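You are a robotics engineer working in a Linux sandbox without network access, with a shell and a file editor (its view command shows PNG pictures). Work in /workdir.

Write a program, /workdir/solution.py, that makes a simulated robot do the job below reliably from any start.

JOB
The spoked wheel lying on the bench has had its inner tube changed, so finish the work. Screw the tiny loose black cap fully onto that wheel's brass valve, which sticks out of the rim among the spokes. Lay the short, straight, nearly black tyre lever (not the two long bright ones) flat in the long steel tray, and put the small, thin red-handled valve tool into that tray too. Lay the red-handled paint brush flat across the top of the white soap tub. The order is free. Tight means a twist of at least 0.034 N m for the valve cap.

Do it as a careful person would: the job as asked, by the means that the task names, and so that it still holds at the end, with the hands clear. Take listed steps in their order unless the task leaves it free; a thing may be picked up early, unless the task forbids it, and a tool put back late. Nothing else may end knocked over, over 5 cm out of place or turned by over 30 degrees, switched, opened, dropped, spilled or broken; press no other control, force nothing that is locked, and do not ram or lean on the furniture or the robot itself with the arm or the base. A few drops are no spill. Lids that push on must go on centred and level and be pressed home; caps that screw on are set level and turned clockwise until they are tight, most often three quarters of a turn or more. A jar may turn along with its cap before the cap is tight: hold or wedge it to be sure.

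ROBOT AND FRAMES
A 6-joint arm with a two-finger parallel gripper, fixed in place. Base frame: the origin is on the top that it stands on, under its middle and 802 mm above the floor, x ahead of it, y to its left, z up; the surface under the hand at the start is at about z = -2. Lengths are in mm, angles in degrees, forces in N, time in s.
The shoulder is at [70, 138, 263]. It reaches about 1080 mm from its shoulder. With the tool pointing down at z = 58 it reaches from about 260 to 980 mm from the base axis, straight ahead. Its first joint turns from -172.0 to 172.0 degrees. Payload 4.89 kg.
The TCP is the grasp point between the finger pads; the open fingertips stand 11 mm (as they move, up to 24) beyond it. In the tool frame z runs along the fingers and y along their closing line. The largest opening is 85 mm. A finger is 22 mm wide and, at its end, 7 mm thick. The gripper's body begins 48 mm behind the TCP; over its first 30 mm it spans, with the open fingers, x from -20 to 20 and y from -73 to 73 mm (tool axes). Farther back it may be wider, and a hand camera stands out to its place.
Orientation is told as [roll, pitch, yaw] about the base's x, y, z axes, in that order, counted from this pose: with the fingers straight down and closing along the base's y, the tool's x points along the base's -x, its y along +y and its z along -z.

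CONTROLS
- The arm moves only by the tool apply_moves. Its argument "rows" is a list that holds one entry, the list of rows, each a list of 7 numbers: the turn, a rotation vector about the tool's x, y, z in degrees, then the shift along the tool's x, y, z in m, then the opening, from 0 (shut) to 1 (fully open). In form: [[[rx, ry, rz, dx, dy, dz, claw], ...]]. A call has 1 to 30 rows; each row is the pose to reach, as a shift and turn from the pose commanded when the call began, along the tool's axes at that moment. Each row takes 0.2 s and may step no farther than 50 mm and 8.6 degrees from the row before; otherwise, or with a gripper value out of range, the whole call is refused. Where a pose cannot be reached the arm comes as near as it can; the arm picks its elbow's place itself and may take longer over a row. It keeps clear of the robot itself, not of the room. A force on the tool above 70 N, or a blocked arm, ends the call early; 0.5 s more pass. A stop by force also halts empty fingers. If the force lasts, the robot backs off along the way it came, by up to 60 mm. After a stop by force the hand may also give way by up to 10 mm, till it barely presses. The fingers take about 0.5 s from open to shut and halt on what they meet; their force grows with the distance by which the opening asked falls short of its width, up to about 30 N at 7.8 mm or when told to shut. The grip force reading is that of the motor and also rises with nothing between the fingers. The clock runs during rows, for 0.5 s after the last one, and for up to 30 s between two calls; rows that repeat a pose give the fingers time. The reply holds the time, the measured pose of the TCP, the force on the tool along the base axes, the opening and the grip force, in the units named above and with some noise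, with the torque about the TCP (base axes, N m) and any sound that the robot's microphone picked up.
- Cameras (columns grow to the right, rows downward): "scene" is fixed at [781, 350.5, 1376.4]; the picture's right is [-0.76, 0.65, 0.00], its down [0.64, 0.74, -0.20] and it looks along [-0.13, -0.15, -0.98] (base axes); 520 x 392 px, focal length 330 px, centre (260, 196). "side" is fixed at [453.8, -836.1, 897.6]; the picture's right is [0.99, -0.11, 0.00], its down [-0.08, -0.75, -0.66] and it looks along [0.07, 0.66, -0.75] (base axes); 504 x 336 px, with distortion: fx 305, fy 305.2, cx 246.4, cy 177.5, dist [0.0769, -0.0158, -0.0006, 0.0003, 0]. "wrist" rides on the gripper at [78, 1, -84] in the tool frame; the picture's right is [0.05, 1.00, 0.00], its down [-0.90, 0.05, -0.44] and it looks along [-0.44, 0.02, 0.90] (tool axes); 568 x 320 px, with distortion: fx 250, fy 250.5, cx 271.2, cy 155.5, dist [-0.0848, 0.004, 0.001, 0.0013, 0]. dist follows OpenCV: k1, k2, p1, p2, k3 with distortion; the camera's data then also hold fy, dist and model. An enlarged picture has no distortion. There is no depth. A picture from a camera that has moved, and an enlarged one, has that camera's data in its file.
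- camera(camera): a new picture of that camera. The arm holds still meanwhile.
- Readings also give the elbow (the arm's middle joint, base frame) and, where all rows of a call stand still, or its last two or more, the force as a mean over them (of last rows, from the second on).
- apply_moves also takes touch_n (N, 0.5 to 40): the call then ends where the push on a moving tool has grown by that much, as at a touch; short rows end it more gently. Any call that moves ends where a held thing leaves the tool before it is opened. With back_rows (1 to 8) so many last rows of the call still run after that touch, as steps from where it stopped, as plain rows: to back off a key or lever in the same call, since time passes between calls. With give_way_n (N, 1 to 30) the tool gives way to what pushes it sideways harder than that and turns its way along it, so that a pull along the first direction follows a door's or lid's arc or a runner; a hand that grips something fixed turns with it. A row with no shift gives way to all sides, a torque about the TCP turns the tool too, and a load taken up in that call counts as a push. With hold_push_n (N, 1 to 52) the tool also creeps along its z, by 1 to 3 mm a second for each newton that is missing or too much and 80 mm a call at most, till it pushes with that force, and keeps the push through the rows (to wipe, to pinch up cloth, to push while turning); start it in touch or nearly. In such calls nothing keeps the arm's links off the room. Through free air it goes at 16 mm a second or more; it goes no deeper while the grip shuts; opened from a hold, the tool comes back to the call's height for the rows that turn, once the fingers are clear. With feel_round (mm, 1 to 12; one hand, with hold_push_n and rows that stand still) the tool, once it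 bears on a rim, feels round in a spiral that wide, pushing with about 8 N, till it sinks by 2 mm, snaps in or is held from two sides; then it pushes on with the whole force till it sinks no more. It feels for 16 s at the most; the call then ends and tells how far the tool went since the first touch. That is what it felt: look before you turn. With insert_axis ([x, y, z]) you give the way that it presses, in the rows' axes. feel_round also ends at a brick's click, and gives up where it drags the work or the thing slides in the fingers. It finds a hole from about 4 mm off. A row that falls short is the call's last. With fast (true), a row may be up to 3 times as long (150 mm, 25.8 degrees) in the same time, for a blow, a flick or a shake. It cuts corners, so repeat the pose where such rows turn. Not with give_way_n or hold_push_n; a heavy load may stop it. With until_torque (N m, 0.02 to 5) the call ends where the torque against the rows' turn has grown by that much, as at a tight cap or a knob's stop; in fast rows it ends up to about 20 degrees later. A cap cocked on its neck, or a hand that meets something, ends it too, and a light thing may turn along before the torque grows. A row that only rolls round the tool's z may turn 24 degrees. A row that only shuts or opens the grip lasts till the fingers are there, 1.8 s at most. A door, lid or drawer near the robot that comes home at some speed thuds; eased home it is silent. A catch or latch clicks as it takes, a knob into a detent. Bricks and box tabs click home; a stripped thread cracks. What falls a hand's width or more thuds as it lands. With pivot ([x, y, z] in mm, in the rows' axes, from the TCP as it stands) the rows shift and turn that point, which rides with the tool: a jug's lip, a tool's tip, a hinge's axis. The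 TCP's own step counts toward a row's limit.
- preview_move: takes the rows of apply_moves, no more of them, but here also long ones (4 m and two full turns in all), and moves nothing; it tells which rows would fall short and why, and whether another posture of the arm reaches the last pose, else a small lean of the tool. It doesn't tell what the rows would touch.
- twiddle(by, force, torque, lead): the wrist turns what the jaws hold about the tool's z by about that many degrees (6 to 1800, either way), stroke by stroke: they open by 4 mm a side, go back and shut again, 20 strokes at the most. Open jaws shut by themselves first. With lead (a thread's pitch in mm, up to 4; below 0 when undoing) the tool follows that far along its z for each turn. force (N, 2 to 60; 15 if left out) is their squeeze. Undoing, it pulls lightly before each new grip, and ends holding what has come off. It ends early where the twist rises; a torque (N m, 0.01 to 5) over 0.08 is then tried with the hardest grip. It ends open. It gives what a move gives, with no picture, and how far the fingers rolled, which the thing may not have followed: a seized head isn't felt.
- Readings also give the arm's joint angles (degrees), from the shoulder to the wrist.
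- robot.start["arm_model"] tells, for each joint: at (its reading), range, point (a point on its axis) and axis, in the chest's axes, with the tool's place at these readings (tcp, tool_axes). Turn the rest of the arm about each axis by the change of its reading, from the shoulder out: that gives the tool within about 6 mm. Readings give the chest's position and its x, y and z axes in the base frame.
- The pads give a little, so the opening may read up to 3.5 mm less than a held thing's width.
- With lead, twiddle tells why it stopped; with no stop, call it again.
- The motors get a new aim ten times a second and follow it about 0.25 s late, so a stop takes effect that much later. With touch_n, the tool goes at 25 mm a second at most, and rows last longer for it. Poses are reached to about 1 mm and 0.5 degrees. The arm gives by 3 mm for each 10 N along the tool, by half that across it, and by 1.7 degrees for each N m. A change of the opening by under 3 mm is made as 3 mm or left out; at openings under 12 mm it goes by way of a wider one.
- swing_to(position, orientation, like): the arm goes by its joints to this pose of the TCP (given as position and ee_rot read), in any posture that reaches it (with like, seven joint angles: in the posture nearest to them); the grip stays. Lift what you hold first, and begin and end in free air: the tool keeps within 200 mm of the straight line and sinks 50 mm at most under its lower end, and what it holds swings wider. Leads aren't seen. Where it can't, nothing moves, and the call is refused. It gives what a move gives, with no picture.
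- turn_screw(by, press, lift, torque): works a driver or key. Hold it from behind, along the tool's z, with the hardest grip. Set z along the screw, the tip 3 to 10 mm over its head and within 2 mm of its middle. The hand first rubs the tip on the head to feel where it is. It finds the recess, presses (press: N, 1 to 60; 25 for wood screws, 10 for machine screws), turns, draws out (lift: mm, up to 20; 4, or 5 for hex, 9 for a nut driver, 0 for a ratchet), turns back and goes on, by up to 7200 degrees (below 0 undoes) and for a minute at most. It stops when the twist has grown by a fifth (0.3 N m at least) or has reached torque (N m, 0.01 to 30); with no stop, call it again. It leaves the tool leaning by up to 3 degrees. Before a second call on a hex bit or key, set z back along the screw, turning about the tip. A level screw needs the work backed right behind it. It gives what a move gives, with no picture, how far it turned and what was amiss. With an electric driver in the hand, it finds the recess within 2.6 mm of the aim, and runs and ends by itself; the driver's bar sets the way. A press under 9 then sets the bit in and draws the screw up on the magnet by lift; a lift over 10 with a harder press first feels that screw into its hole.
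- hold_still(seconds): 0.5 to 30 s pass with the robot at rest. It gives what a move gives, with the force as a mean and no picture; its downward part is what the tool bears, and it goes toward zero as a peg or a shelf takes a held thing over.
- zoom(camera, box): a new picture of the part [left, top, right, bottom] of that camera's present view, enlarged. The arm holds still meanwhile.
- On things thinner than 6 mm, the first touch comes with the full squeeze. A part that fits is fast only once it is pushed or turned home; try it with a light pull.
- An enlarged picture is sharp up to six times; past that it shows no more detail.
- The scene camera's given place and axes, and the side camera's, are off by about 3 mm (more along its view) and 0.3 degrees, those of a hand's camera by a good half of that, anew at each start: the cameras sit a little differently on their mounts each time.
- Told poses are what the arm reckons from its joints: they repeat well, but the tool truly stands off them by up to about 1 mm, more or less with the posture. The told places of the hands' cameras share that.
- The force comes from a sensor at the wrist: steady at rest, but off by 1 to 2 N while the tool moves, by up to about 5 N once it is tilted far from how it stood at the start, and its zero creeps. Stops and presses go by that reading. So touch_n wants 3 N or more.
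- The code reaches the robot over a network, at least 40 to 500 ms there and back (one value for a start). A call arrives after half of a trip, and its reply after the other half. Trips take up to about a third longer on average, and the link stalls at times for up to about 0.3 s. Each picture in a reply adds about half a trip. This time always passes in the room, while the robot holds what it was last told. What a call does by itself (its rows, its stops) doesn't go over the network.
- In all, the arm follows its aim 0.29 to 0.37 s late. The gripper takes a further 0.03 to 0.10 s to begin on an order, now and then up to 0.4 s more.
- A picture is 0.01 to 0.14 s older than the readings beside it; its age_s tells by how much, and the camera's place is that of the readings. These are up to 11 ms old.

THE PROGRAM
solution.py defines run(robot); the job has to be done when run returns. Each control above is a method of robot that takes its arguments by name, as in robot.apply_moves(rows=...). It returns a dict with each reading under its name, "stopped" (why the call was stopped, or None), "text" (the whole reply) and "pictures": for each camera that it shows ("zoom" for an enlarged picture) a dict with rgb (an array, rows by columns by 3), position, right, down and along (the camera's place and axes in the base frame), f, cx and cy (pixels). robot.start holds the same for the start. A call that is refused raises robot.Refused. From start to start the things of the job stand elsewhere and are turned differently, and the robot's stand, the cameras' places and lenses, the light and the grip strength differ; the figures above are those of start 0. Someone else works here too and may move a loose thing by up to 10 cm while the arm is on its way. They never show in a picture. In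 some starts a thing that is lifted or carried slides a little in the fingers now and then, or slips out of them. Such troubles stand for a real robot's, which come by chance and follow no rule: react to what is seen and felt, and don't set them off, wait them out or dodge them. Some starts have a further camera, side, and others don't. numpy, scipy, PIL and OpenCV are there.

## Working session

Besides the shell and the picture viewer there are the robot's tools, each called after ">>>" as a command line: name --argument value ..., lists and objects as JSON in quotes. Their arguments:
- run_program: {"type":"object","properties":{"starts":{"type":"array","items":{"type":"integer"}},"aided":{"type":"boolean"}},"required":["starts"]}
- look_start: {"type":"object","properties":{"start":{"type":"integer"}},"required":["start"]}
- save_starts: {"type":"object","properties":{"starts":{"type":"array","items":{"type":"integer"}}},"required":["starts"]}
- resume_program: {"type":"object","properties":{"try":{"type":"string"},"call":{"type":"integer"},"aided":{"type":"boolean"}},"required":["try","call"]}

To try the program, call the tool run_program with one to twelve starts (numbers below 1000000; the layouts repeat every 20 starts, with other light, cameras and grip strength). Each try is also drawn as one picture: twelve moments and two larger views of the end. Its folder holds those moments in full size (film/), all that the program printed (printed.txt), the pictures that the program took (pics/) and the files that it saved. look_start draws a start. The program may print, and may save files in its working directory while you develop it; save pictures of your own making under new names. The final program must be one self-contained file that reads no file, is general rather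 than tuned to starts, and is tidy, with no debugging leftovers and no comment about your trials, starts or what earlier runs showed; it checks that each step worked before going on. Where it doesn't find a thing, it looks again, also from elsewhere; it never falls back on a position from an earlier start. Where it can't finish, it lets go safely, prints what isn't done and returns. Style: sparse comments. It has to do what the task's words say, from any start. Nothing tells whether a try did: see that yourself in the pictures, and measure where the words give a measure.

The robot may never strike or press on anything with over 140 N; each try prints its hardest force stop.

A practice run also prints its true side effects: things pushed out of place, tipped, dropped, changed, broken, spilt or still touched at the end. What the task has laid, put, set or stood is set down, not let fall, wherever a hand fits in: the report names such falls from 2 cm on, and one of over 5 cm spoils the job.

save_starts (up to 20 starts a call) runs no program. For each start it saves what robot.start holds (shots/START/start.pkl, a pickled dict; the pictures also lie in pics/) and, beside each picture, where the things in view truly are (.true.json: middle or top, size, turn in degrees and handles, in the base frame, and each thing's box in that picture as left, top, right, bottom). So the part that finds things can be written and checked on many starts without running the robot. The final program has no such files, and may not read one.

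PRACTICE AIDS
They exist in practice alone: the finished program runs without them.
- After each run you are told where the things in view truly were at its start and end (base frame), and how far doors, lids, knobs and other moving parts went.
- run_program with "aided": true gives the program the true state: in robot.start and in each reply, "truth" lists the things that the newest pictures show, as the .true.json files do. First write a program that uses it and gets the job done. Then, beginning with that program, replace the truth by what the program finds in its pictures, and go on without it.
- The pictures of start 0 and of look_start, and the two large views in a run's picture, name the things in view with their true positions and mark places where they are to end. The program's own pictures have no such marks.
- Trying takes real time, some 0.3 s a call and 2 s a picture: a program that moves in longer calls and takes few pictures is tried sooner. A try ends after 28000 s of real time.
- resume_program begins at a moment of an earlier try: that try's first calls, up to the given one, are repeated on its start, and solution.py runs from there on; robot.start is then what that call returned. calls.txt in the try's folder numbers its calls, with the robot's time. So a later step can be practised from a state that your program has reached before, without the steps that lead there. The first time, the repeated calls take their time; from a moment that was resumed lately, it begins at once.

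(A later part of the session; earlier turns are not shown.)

View /workdir/pics/m0.png

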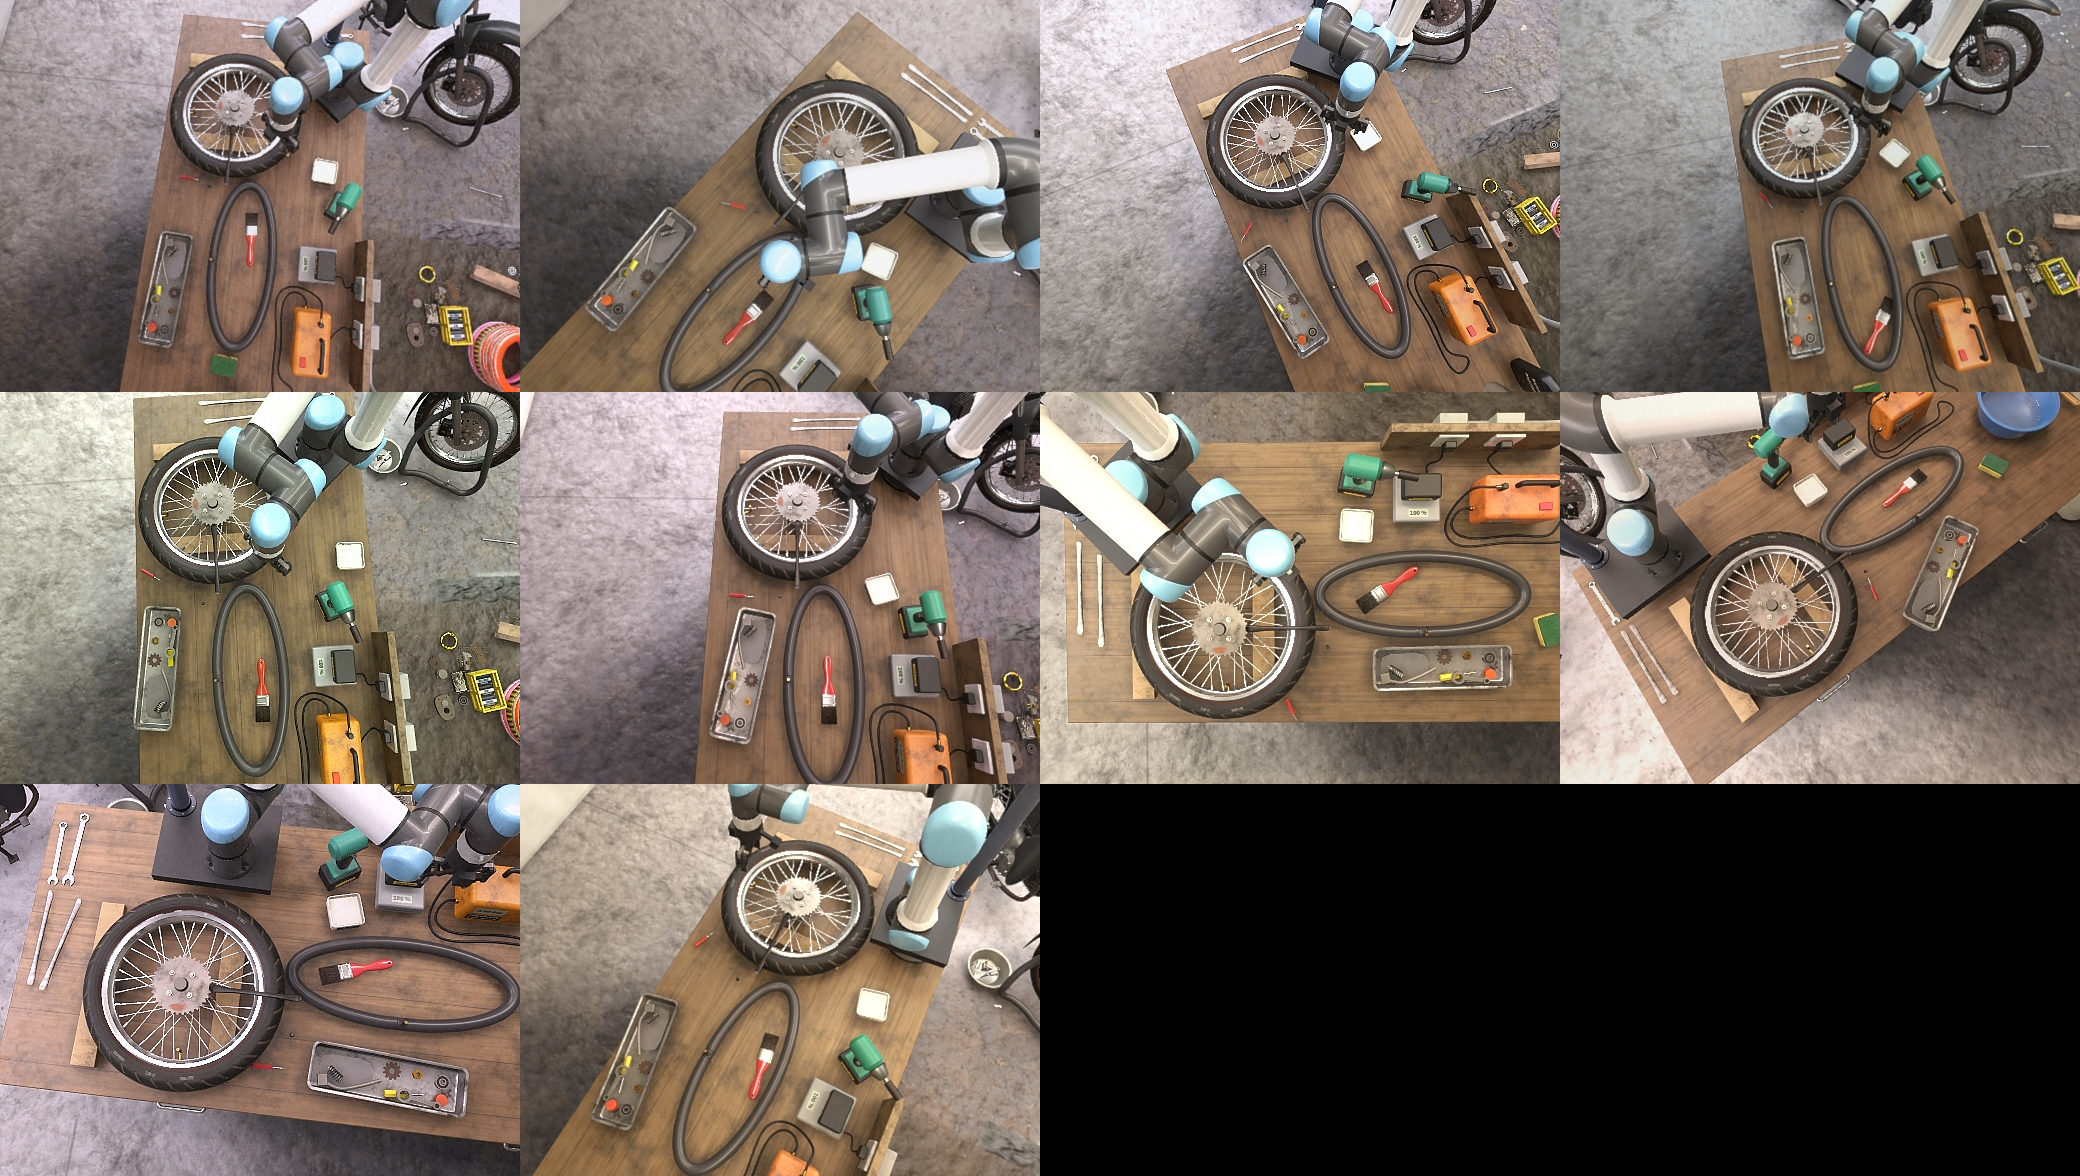

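View /workdir/pics/s0.png

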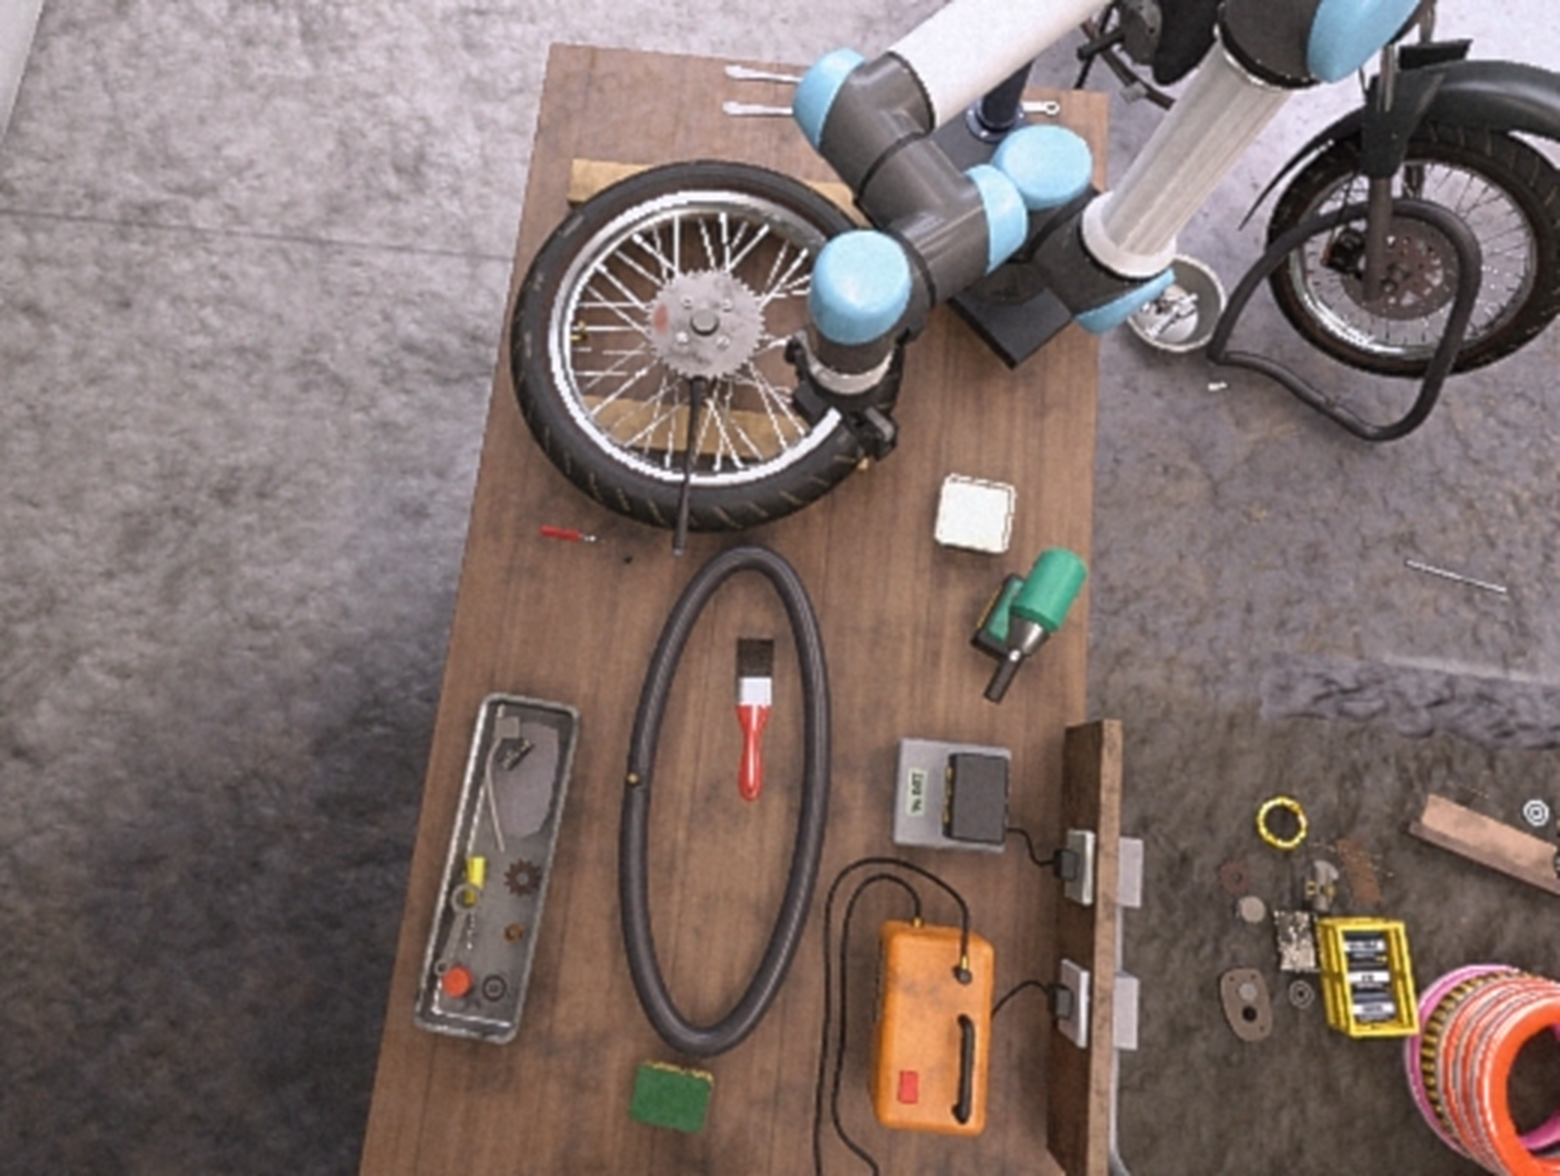

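View /workdir/pics/w0.png

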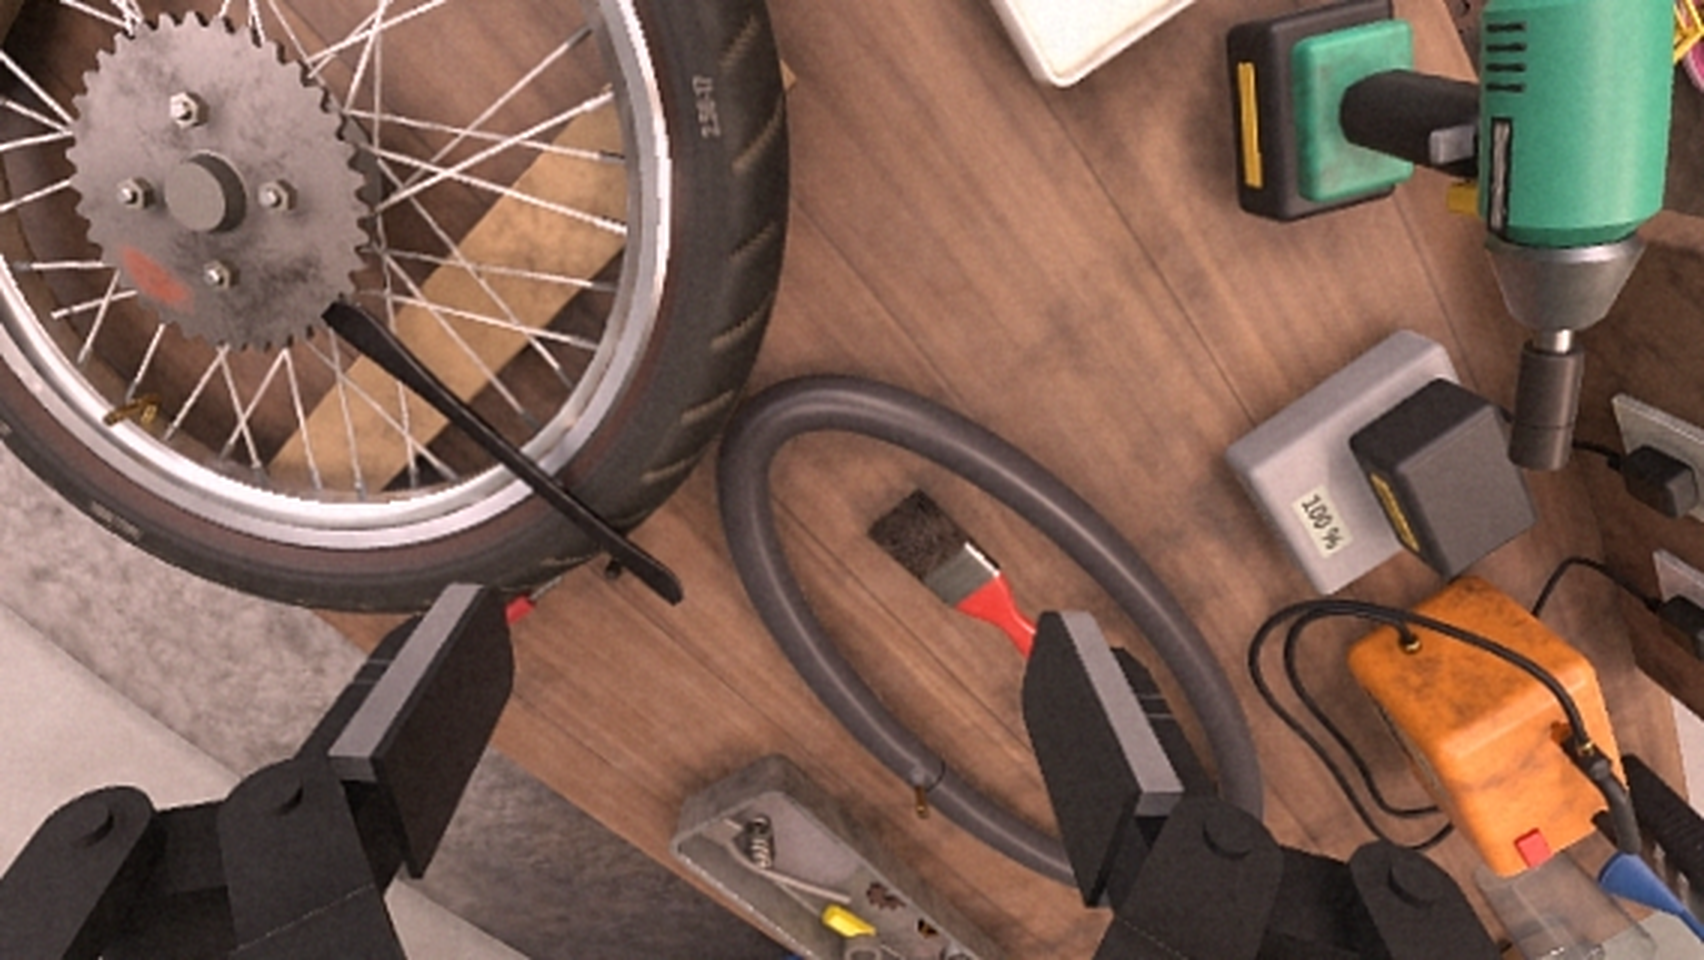

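```bash
cd /workdir; cat > lib.py <<'E'
import numpy as np, cv2, pickle
from scipy.spatial.transform import Rotation as Rot
R0 = np.diag([-1.0, 1.0, -1.0])
def rot(roll=0, pitch=0, yaw=0):
    return Rot.from_euler('xyz', [roll, pitch, yaw], degrees=True).as_matrix() @ R0
class Arm:
    def __init__(s, robot):
        s.r = robot; s.take(robot.start); s.claw = min(1.0, robot.start['opening']/85)
        s.log=[]
    def take(s, rep):
        s.last = rep
        if 'position' in rep:
            s.p = np.array(rep['position'], float); s.R = rot(*rep['ee_rot'])
        return rep
    def rows(s, p, R, claw, step=40, turn=8):
        d = s.R.T @ (np.array(p, float) - s.p); w = Rot.from_matrix(s.R.T @ R).as_rotvec(degrees=True)
        n = int(max(1, np.ceil(np.linalg.norm(d)/step), np.ceil(np.linalg.norm(w)/turn)))
        return [[*(w*k/n), *(d*k/n/1000), claw] for k in range(1, n+1)]
    def go(s, p, R=None, claw=None, step=40, **kw):
        R = s.R if R is None else R
        if claw is not None: s.claw = claw
        while True:
            rows = s.rows(p, R, s.claw, step)
            rep = s.take(s.r.apply_moves(rows=[[list(map(float, r)) for r in rows[:30]]], **kw))
            if len(rows) <= 30 or rep['stopped']: break
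        print('go', np.round(p,1), '->', rep['position'], rep['ee_rot'], rep['stopped'], rep['wrist_force'], rep['joint angles'])
        return rep
    def pic(s, cam, box=None, tag=''):
        rep = s.r.camera(camera=cam) if box is None else s.r.zoom(camera=cam, box=[int(b) for b in box])
        c = rep['pictures'][cam if box is None else 'zoom']
        s.log.append((tag, c, rep.get('truth')))
        pickle.dump(s.log, open('log.pkl','wb'))
        s.lastpic = rep
        return c
def project(c, P):
    d = np.array(P, float) - c['position']
    x, y, z = d @ c['right'], d @ c['down'], d @ c['along']
    x, y = x/z, y/z
    if 'dist' in c:
        k1,k2,p1,p2,k3 = c['dist']; r2 = x*x+y*y; g = 1+k1*r2+k2*r2*r2+k3*r2**3
        x, y = x*g+2*p1*x*y+p2*(r2+2*x*x), y*g+p1*(r2+2*y*y)+2*p2*x*y
    return np.stack([c['cx']+c['f']*x, c['cy']+c.get('fy', c['f'])*y], -1)
E
cat lib.py > solution.py; cat >> solution.py <<'E'
def run(robot):
    a = Arm(robot)
    print([x for x in dir(robot) if not x.startswith('_')])
    T = {t['name']: t for t in robot.start['truth']}
    w = T['rear wheel']; c = np.array(w['centre']); ang = np.radians(w['yaw']-90)
    u = np.array([np.cos(ang), np.sin(ang), 0]); v = c + 185*u
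    sc = robot.start['pictures']['scene']
    def zoomat(cam, base, P, half, tag):
        q = project(base, P)
        z = a.pic(cam, [q[0]-half, q[1]-half*.75, q[0]+half, q[1]+half*.75], tag)
        print(a.lastpic['text'], {k: (v if k != 'rgb' else v.shape) for k, v in z.items()})
        for t in a.lastpic['truth']:
            if 'bead' not in t['name']: print('  ', t); T[t['name']] = t
    zoomat('scene', sc, v, 40, 'valve')
    zoomat('scene', sc, T['red valve tool']['centre'], 44, 'tool')
    zoomat('scene', sc, T['long steel tray']['centre'], 88, 'tray')
    yaw = w['yaw']-90
    rep = a.go([v[0], v[1], 190], rot(0,0,yaw)); print(rep['text'], list(rep['pictures']))
    b = a.pic('wrist'); zoomat('wrist', b, v+[0,0,15], 48, 'valve')
    a.go([v[0], v[1], 170], rot(0,0,yaw+80))
    b = a.pic('wrist'); zoomat('wrist', b, v+[0,0,15], 48, 'valve')
    cp = np.array(T['valve cap']['centre'])
    a.go([cp[0], cp[1], 200], rot(0,0,-90))
    b = a.pic('wrist'); zoomat('wrist', b, cp, 48, 'cap')
    zoomat('wrist', b, T['red valve tool']['centre'], 60, 'tool')
    tp = np.array(T['long steel tray']['centre'])
    for z in (150, 60, 20):
      for pitch in (0,-10,-20,-30, -45):
        print(z, pitch, robot.preview_move(rows=[[list(map(float,a.rows([tp[0], tp[1], z], rot(0,pitch,10), 1, 4000, 400)[0]))]])['text'])
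    a.go([930, 100, 200], rot(0,0,20))
    b = a.pic('wrist')
E
```

```text
(no output)
```

>>> run_program --starts '[0]' --aided true

```text
start 0: the program crashed; ended at 12 s after 9 calls; force stops 0; side effects: none; picture: runs/002_start0/film.png
truly, at the start (base frame, mm): worn tyre lever middle [595.0, -49.0, 111.0], turned 44.0 degrees; steel tray top [1118.0, 190.0, 2.0], turned 40.0 degrees; rear wheel middle [449.0, -188.0, 71.0], turned 44.0 degrees; red valve tool middle [773.0, -107.0, 4.0], turned 130.0 degrees; long steel tray middle [1118.0, 190.0, 23.0], turned 40.0 degrees; soap brush middle [743.0, 258.0, 6.0], turned -132.0 degrees; tyre soap tub middle [319.0, 247.0, 15.0], turned 129.0 degrees; second length of the rear tyre bead middle [500.0, 39.0, 94.0], turned to -0.0 degrees (shut 0.0, open 85.0); third length of the rear tyre bead middle [409.0, 41.0, 94.0], turned to -0.0 degrees (shut 0.0, open 85.0); first length of the rear tyre bead middle [583.0, 3.0, 94.0], turned to -0.0 degrees (shut 0.0, open 85.0); fourth length of the rear tyre bead middle [324.0, 9.0, 94.0], turned to -0.0 degrees (shut 0.0, open 85.0); sprocket nut middle [450.0, -149.0, 123.0], turned 44.0 degrees; sixteenth length of the rear tyre bead middle [645.0, -63.0, 94.0], turned to -0.0 degrees (shut 0.0, open 85.0); impact socket middle [488.0, 429.0, 200.0], turned to -0.0 degrees (shut 0.0, open 360.0); impact wrench direction switch middle [389.0, 391.0, 165.0], slid to 0.0 (shut 0.0, open 8.0); cordless impact wrench middle [393.0, 396.0, 142.0], turned 19.0 degrees
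truly, at the end (base frame, mm): worn tyre lever middle [595.0, -49.0, 111.0], turned 44.0 degrees; steel tray top [1118.0, 190.0, 2.0], turned 40.0 degrees; rear wheel middle [449.0, -188.0, 71.0], turned 44.0 degrees; red valve tool middle [773.0, -107.0, 4.0], turned 130.0 degrees; long steel tray middle [1118.0, 190.0, 23.0], turned 40.0 degrees; soap brush middle [743.0, 258.0, 6.0], turned -132.0 degrees; tyre soap tub middle [319.0, 247.0, 15.0], turned 129.0 degrees; valve pin middle [578.0, -301.0, 107.0], slid to -0.0 (shut 0.0, open 2.0); thirteenth length of the rear tyre bead middle [639.0, -321.0, 94.0], turned to -0.0 degrees (shut 0.0, open 85.0); twelfth length of the rear tyre bead middle [574.0, -384.0, 94.0], turned to -0.0 degrees (shut 0.0, open 85.0); fourteenth length of the rear tyre bead middle [676.0, -238.0, 94.0], turned to -0.0 degrees (shut 0.0, open 85.0); eleventh length of the rear tyre bead middle [489.0, -417.0, 94.0], turned to -0.0 degrees (shut 0.0, open 85.0); sprocket nut middle [488.0, -188.0, 123.0], turned 44.0 degrees; sprocket nut middle [448.0, -227.0, 123.0], turned 44.0 degrees; rear sprocket middle [449.0, -188.0, 116.0], turned 44.0 degrees; fifteenth length of the rear tyre bead middle [678.0, -147.0, 94.0], turned to -0.0 degrees (shut 0.0, open 85.0)
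truly, parts that move: second length of the rear tyre bead turns from 0 (shut) to 85 (open) degrees: -0 at the start, -0 to -0 on the way, -0 at the end; third length of the rear tyre bead turns from 0 (shut) to 85 (open) degrees: -0 at the start, -0 to -0 on the way, -0 at the end; first length of the rear tyre bead turns from 0 (shut) to 85 (open) degrees: -0 at the start, -0 to -0 on the way, -0 at the end; fourth length of the rear tyre bead turns from 0 (shut) to 85 (open) degrees: -0 at the start, -0 to -0 on the way, -0 at the end; sixteenth length of the rear tyre bead turns from 0 (shut) to 85 (open) degrees: -0 at the start, -0 to -0 on the way, -0 at the end; impact socket turns from 0 (shut) to 360 (open) degrees: -0 at the start, -0 to -0 on the way, -0 at the end; impact wrench direction switch slides from 0 (shut) to 8 (open) mm: 0 at the start, 0 to 0 on the way, 0 at the end; thirteenth length of the rear tyre bead turns from 0 (shut) to 85 (open) degrees: -0 at the start, -0 to -0 on the way, -0 at the end
centre': [536.0, -105.0, 13.0], 'size': [70.0, 490.0, 30.0], 'yaw': 44.0, 'tilt': 0, 'foot_top_z': [-2.0, 28.0]}
go [ 577.5 -321.1  170. ] -> [577.3, -321.3, 170.6] [0.2, -0.1, 33.8] None [0.1, 0.1, 0.4] [-44.6, 25.1, 0.0, 101.6, 126.6, 89.8, -78.4]
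4.41 times; it has an f, cx and cy of its own {'position': array([ 513.2, -364.7,  255.1]), 'right': array([-0.5985,  0.8011,  0.0035]), 'down': array([0.7196, 0.5355, 0.442 ]), 'along': array([ 0.3521,  0.267 , -0.8971]), 'f': 1101.6, 'cx': 311.8, 'cy': 193.0, 'age_s': 0.032, 'rgb': (319, 568, 3)}
   {'name': 'worn tyre lever', 'centre': [595.0, -49.0, 111.0], 'size': [250.0, 18.0, 10.0], 'yaw': 44.0, 'tilt': 4, 'foot_top_z': [98.0, 123.0]}
   {'name': 'steel tray', 'top': [1118.0, 190.0, 2.0], 'size': [414.0, 119.0], 'yaw': 40.0}
   {'name': 'rear wheel', 'centre': [449.0, -188.0, 71.0], 'size': [566.0, 566.0, 123.0], 'yaw': 44.0, 'tilt': 0, 'foot_top_z': [9.0, 132.0]}
   {'name': 'red valve tool', 'centre': [773.0, -107.0, 4.0], 'size': [92.0, 14.0, 12.0], 'yaw': 130.0, 'tilt': 0, 'foot_top_z': [-2.0, 10.0]}
   {'name': 'long steel tray', 'centre': [1118.0, 190.0, 23.0], 'size': [420.0, 125.0, 50.0], 'yaw': 40.0, 'tilt': 0, 'foot_top_z': [-2.0, 48.0]}
   {'name': 'soap brush', 'centre': [743.0, 258.0, 6.0], 'size': [220.0, 51.0, 17.0], 'yaw': -132.0, 'tilt': 0, 'foot_top_z': [-2.0, 14.0], 'handles': [[786.0, 305.0, 5.0]]}
   {'name': 'tyre soap tub', 'centre': [319.0, 247.0, 15.0], 'size': [100.0, 100.0, 35.0], 'yaw': 129.0, 'tilt': 0, 'foot_top_z': [-2.0, 33.0]}
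   {'name': 'valve pin', 'centre': [578.0, -301.0, 107.0], 'moves': 'slides', 'axis': [0.0, 0.0, -1.0], 'now': -0.0, 'shut_open': [0.0, 2.0]}
   {'name': 'sprocket nut', 'centre': [488.0, -188.0, 123.0], 'size': [16.0, 14.0, 8.0], 'yaw': 44.0, 'tilt': 0, 'foot_top_z': [119.0, 127.0]}
   {'name': 'sprocket nut', 'centre': [448.0, -227.0, 123.0], 'size': [16.0, 14.0, 8.0], 'yaw': 44.0, 'tilt': 0, 'foot_top_z': [119.0, 127.0]}
   {'name': 'rear sprocket', 'centre': [449.0, -188.0, 116.0], 'size': [162.0, 162.0, 6.0], 'yaw': 44.0, 'tilt': 0, 'foot_top_z': [113.0, 119.0]}
Traceback (most recent call last):
  File "solution.py", line 64, in run
    cp = np.array(T['valve cap']['centre'])
                  ~^^^^^^^^^^^^^
KeyError: 'valve cap'
```

View /workdir/pics/m1.png

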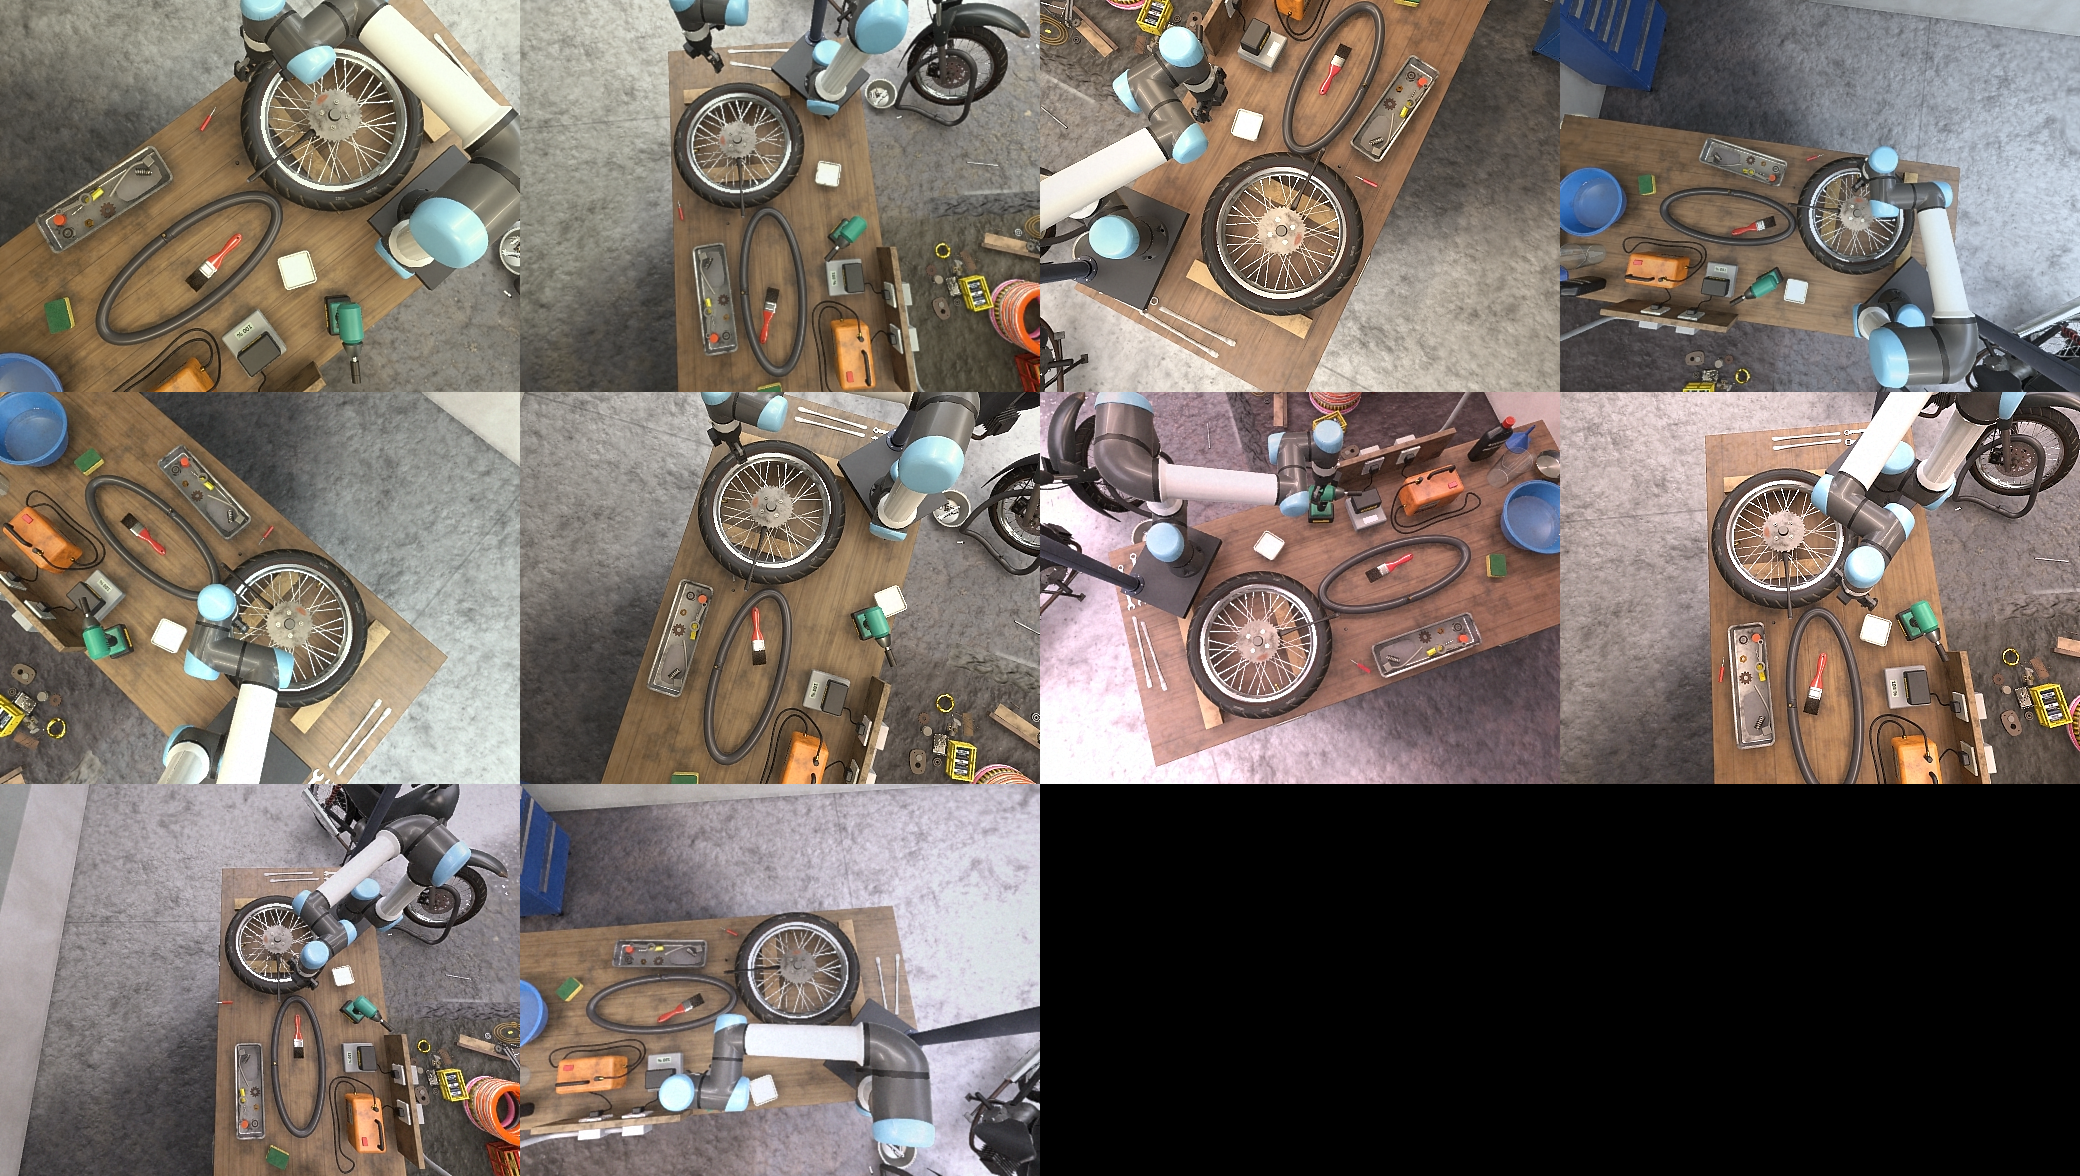

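```bash
cd /workdir; ls -R runs/002_start0; cat runs/002_start0/calls.txt; grep -v "^   {" runs/002_start0/printed.txt | head -40; grep -o "'name': '[^']*'" runs/002_start0/printed.txt | sort | uniq -c
cat > mont.py <<'E'
import sys,glob
from PIL import Image, ImageDraw
out=sys.argv[1]; cols=int(sys.argv[2]); fs=sys.argv[3:]
ims=[Image.open(f).convert('RGB') for f in fs]
w=max(i.width for i in ims); h=max(i.height for i in ims)
W=Image.new('RGB',(w*cols,h*((len(ims)+cols-1)//cols)))
for k,(i,f) in enumerate(zip(ims,fs)):
    ImageDraw.Draw(i).text((2,2),f.replace('runs/','').replace('pics/',''),fill=(255,255,0))
    W.paste(i,(w*(k%cols),h*(k//cols)))
if W.width>1750: W=W.resize((1750,int(W.height*1750/W.width)),Image.LANCZOS)
W.save(out)
E
python3 mont.py pics/a.png 3 runs/002_start0/pics/00[1-9]*zoom*.png runs/002_start0/pics/00[58]*wrist.png
```

```text
runs/002_start0:
calls.txt
film
film.png
log.pkl
pics
printed.txt
solution.py

runs/002_start0/film:
00_0s.png
01_0s.png
02_6s.png
03_6s.png
04_6s.png
05_6s.png
06_11s.png
07_11s.png
08_11s.png
09_11s.png
10_12s.png
11_12s.png

runs/002_start0/pics:
000_scene.json
000_scene.png
000_side.json
000_side.png
000_wrist.json
000_wrist.png
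001_zoom.json
001_zoom.png
002_zoom.json
002_zoom.png
003_zoom.json
003_zoom.png
006_wrist.json
006_wrist.png
007_zoom.json
007_zoom.png
009_wrist.json
009_wrist.png
011_zoom.json
011_zoom.png
1 0.2 s zoom
2 1.0 s zoom
3 1.7 s zoom
4 5.7 s apply_moves
5 6.1 s camera
6 6.8 s zoom
7 10.3 s apply_moves
8 10.8 s camera
9 11.6 s zoom
['Refused', 'start']
6.50 times; it has an f, cx and cy of its own {'position': array([ 781. ,  350.5, 1376.4]), 'right': array([-0.7596,  0.6504,  0.    ]), 'down': array([ 0.6374,  0.7445, -0.1988]), 'along': array([-0.1293, -0.151 , -0.98  ]), 'f': 2142.4, 'cx': 695.5, 'cy': 761.5, 'age_s': 0.037, 'rgb': (392, 520, 3)}
5.91 times; it has an f, cx and cy of its own {'position': array([ 781. ,  350.5, 1376.4]), 'right': array([-0.7596,  0.6504,  0.    ]), 'down': array([ 0.6374,  0.7445, -0.1988]), 'along': array([-0.1293, -0.151 , -0.98  ]), 'f': 1947.7, 'cx': 661.8, 'cy': 296.5, 'age_s': 0.03, 'rgb': (392, 520, 3)}
2.95 times; it has an f, cx and cy of its own {'position': array([ 781. ,  350.5, 1376.4]), 'right': array([-0.7596,  0.6504,  0.    ]), 'down': array([ 0.6374,  0.7445, -0.1988]), 'along': array([-0.1293, -0.151 , -0.98  ]), 'f': 973.8, 'cx': 528.9, 'cy': -72.9, 'age_s': 0.052, 'rgb': (392, 520, 3)}
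go [ 577.5 -321.1  190. ] -> [577.3, -321.1, 189.9] [0.0, 0.0, -45.9] None [0.2, 0.6, -0.2] [-44.6, 23.6, 0.0, 100.7, 124.2, 90.0, 1.4]
t: 5.7
position: [577.3, -321.1, 189.9]
ee_rot: [0.0, 0.0, -45.9]
wrist_force: [0.2, 0.6, -0.2]
wrist_torque: [-0.07, 0.04, 0.0]
opening: 85.1
grasp_force: 0.1
joint angles: [-44.6, 23.6, 0.0, 100.7, 124.2, 90.0, 1.4]
elbow: [186.0, -113.9, 653.1]
joints allow a turn about the tool's z of: [170.0, -170.0]
chest position: [0.1, 0.0, 262.9]
chest axes: [[1.0, -0.0001, 0.0], [0.0001, 1.0, 0.0], [0.0, 0.0, 1.0]] []
4.41 times; it has an f, cx and cy of its own {'position': array([ 523. , -266.1,  274.5]), 'right': array([0.6808, 0.7325, 0.0008]), 'down': array([ 0.6568, -0.611 ,  0.4419]), 'along': array([ 0.3241, -0.3003, -0.8971]), 'f': 1101.6, 'cx': 303.0, 'cy': 237.2, 'age_s': 0.022, 'rgb': (319, 568, 3)}
go [ 577.5 -321.1  170. ] -> [577.3, -321.3, 170.6] [0.2, -0.1, 33.8] None [0.1, 0.1, 0.4] [-44.6, 25.1, 0.0, 101.6, 126.6, 89.8, -78.4]
4.41 times; it has an f, cx and cy of its own {'position': array([ 513.2, -364.7,  255.1]), 'right': array([-0.5985,  0.8011,  0.0035]), 'down': array([0.7196, 0.5355, 0.442 ]), 'along': array([ 0.3521,  0.267 , -0.8971]), 'f': 1101.6, 'cx': 311.8, 'cy': 193.0, 'age_s': 0.032, 'rgb': (319, 568, 3)}
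Traceback (most recent call last):
  File "solution.py", line 64, in run
    cp = np.array(T['valve cap']['centre'])
                  ~^^^^^^^^^^^^^
KeyError: 'valve cap'
      3 'name': 'cordless impact wrench'
      3 'name': 'impact socket'
      3 'name': 'impact wrench direction switch'
      5 'name': 'long steel tray'
      2 'name': 'rear sprocket'
      5 'name': 'rear wheel'
      5 'name': 'red valve tool'
      5 'name': 'soap brush'
      5 'name': 'sprocket nut'
      5 'name': 'steel tray'
      5 'name': 'tyre soap tub'
      2 'name': 'valve pin'
      1 'name': 'wooden bearer'
      5 'name': 'worn tyre lever'Traceback (most recent call last):
  File "/workdir/mont.py", line 4, in <module>
    ims=[Image.open(f).convert('RGB') for f in fs]
         ~~~~~~~~~~^^^
    fp = builtins.open(filename, "rb")
FileNotFoundError: [Errno 2] No such file or directory: 'runs/002_start0/pics/00[58]*wrist.png'
```

View /workdir/pics/a.png

```text
The path /workdir/pics/a.png does not exist. Please provide a valid path.
```

```bash
cd /workdir; python3 mont.py pics/a.png 3 runs/002_start0/pics/*zoom*.png runs/002_start0/pics/00[69]*wrist.png
```

```text
(no output)
```

View /workdir/pics/a.png

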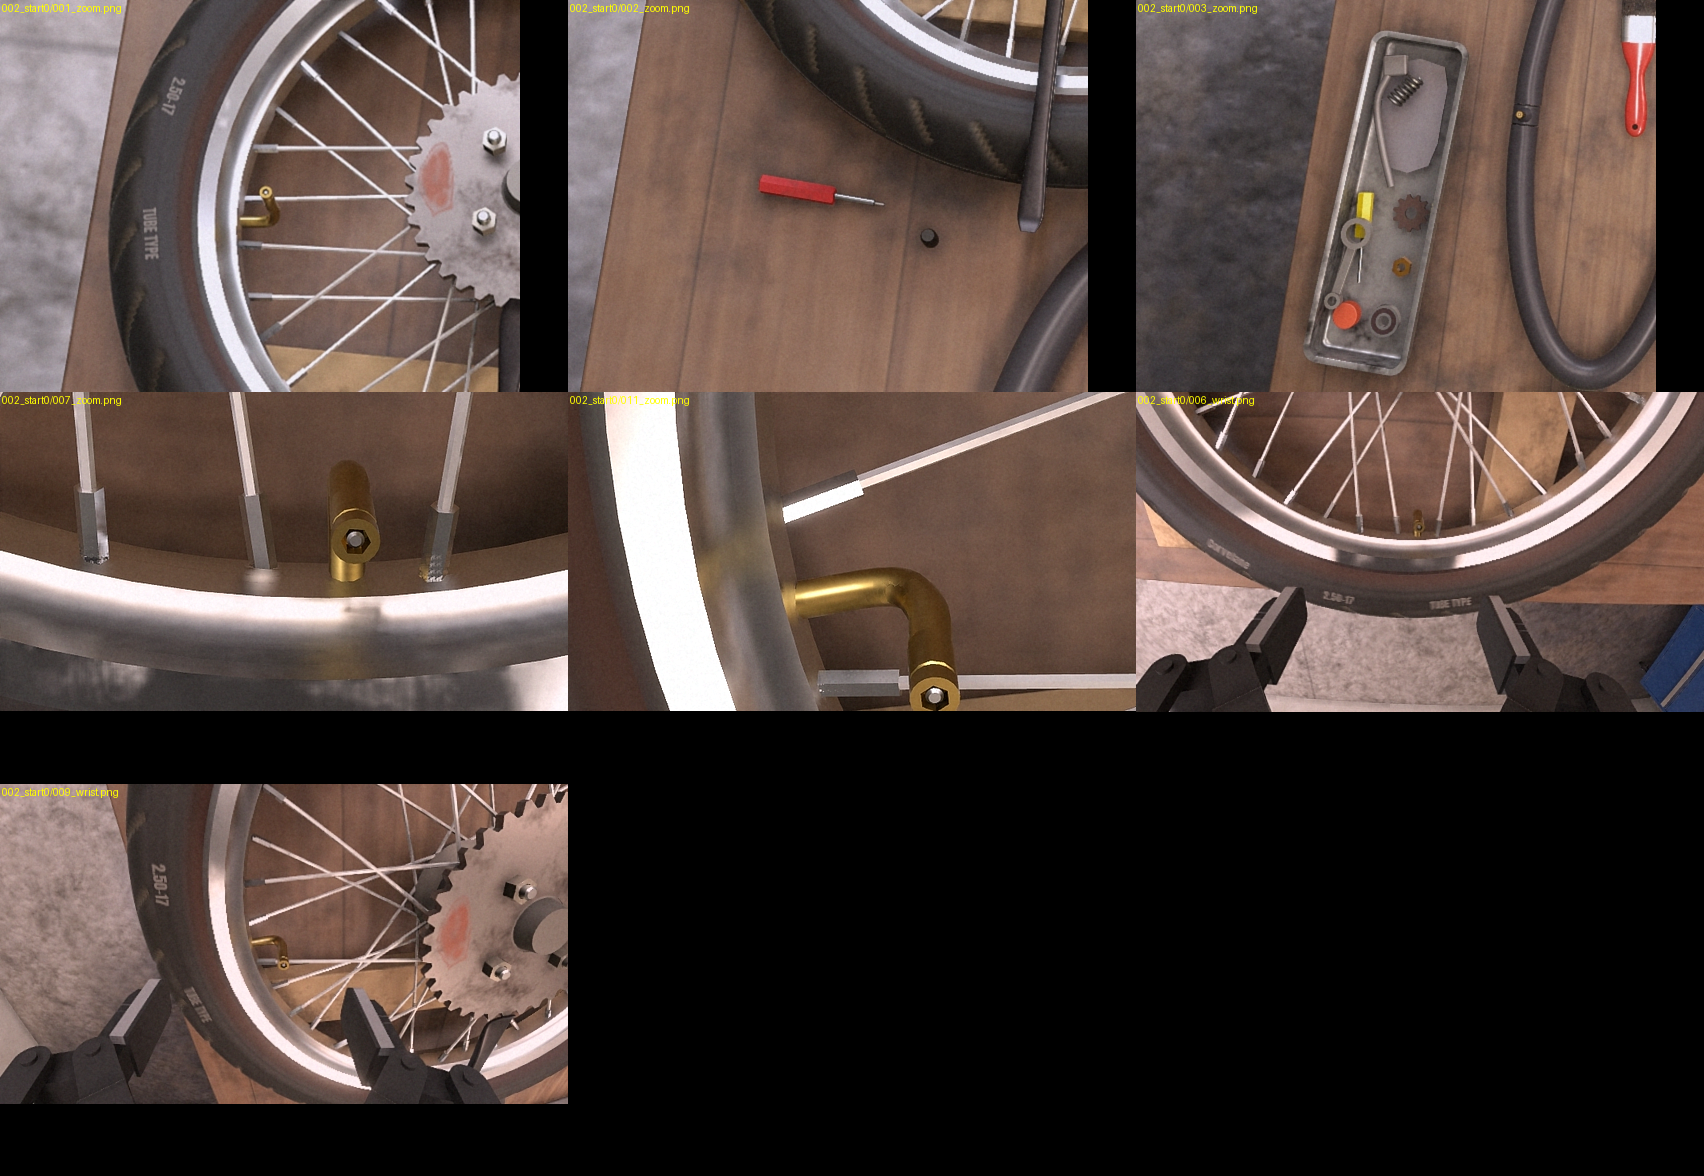

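```bash
cd /workdir; cat lib.py > solution.py; cat >> solution.py <<'E'
def run(robot):
    a = Arm(robot)
    T = {t['name']: t for t in robot.start['truth']}
    def upd():
        for t in a.lastpic['truth']:
            if t['name'] not in T and 'bead' not in t['name']: print('  ', t)
            T[t['name']] = t
    def zoomat(cam, base, P, half, tag):
        q = project(base, P)
        z = a.pic(cam, [q[0]-half, q[1]-half*.56, q[0]+half, q[1]+half*.56], tag)
    a.go([600,-50, 200], rot(0,0,-46))
    b = a.pic('wrist'); upd()
    zoomat('wrist', b, T['worn tyre lever']['centre'], 200, 'lever')
    a.go([740, -20, 170], rot(0,0,-90))
    b = a.pic('wrist'); upd()
    cp = np.array(T['valve cap']['centre'])
    zoomat('wrist', b, T['red valve tool']['centre'], 80, 'tool')
    a.go([cp[0], cp[1], 170], rot(0,0,-150), 0.35)
    a.go([cp[0], cp[1], 90], rot(0,0,-150), 0.35)
    b = a.pic('wrist'); zoomat('wrist', b, cp, 48, 'cap')
    a.go([cp[0], cp[1], 200], rot(0,0,-150), 1)
    tp = np.array(T['long steel tray']['centre'])
    a.go([930, 100, 200], rot(0,0,20))
    for z in (150, 20):
      for pitch in (0,-10,-20,-30, -45):
        print(z, pitch, robot.preview_move(rows=[[list(map(float,a.rows([tp[0], tp[1], z], rot(0,pitch,10), 1, 4000, 400)[0]))]]))
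    b = a.pic('wrist'); upd()
    a.go([1030, 120, 150], rot(0,-25,30))
    b = a.pic('wrist'); upd()
    zoomat('wrist', b, tp, 140, 'tray')
    a.go([760, 270, 150], rot(0,0,-42))
    b = a.pic('wrist'); upd()
    zoomat('wrist', b, T['soap brush']['centre'], 140, 'brush')
    a.go([600, 200, 300], rot(0,0,0))
    a.go([319, 247, 300], rot(0,0,0))
    b = a.pic('wrist'); upd()
    zoomat('wrist', b, T['tyre soap tub']['centre'], 90, 'tub')
    sd = robot.start['pictures']['side']
    zoomat('side', sd, T['worn tyre lever']['centre'], 50, 'lever')
    zoomat('side', sd, tp, 50, 'lever')
    zoomat('side', sd, a.p+[0,0,60], 70, 'hand')
E
```

```text
(no output)
```

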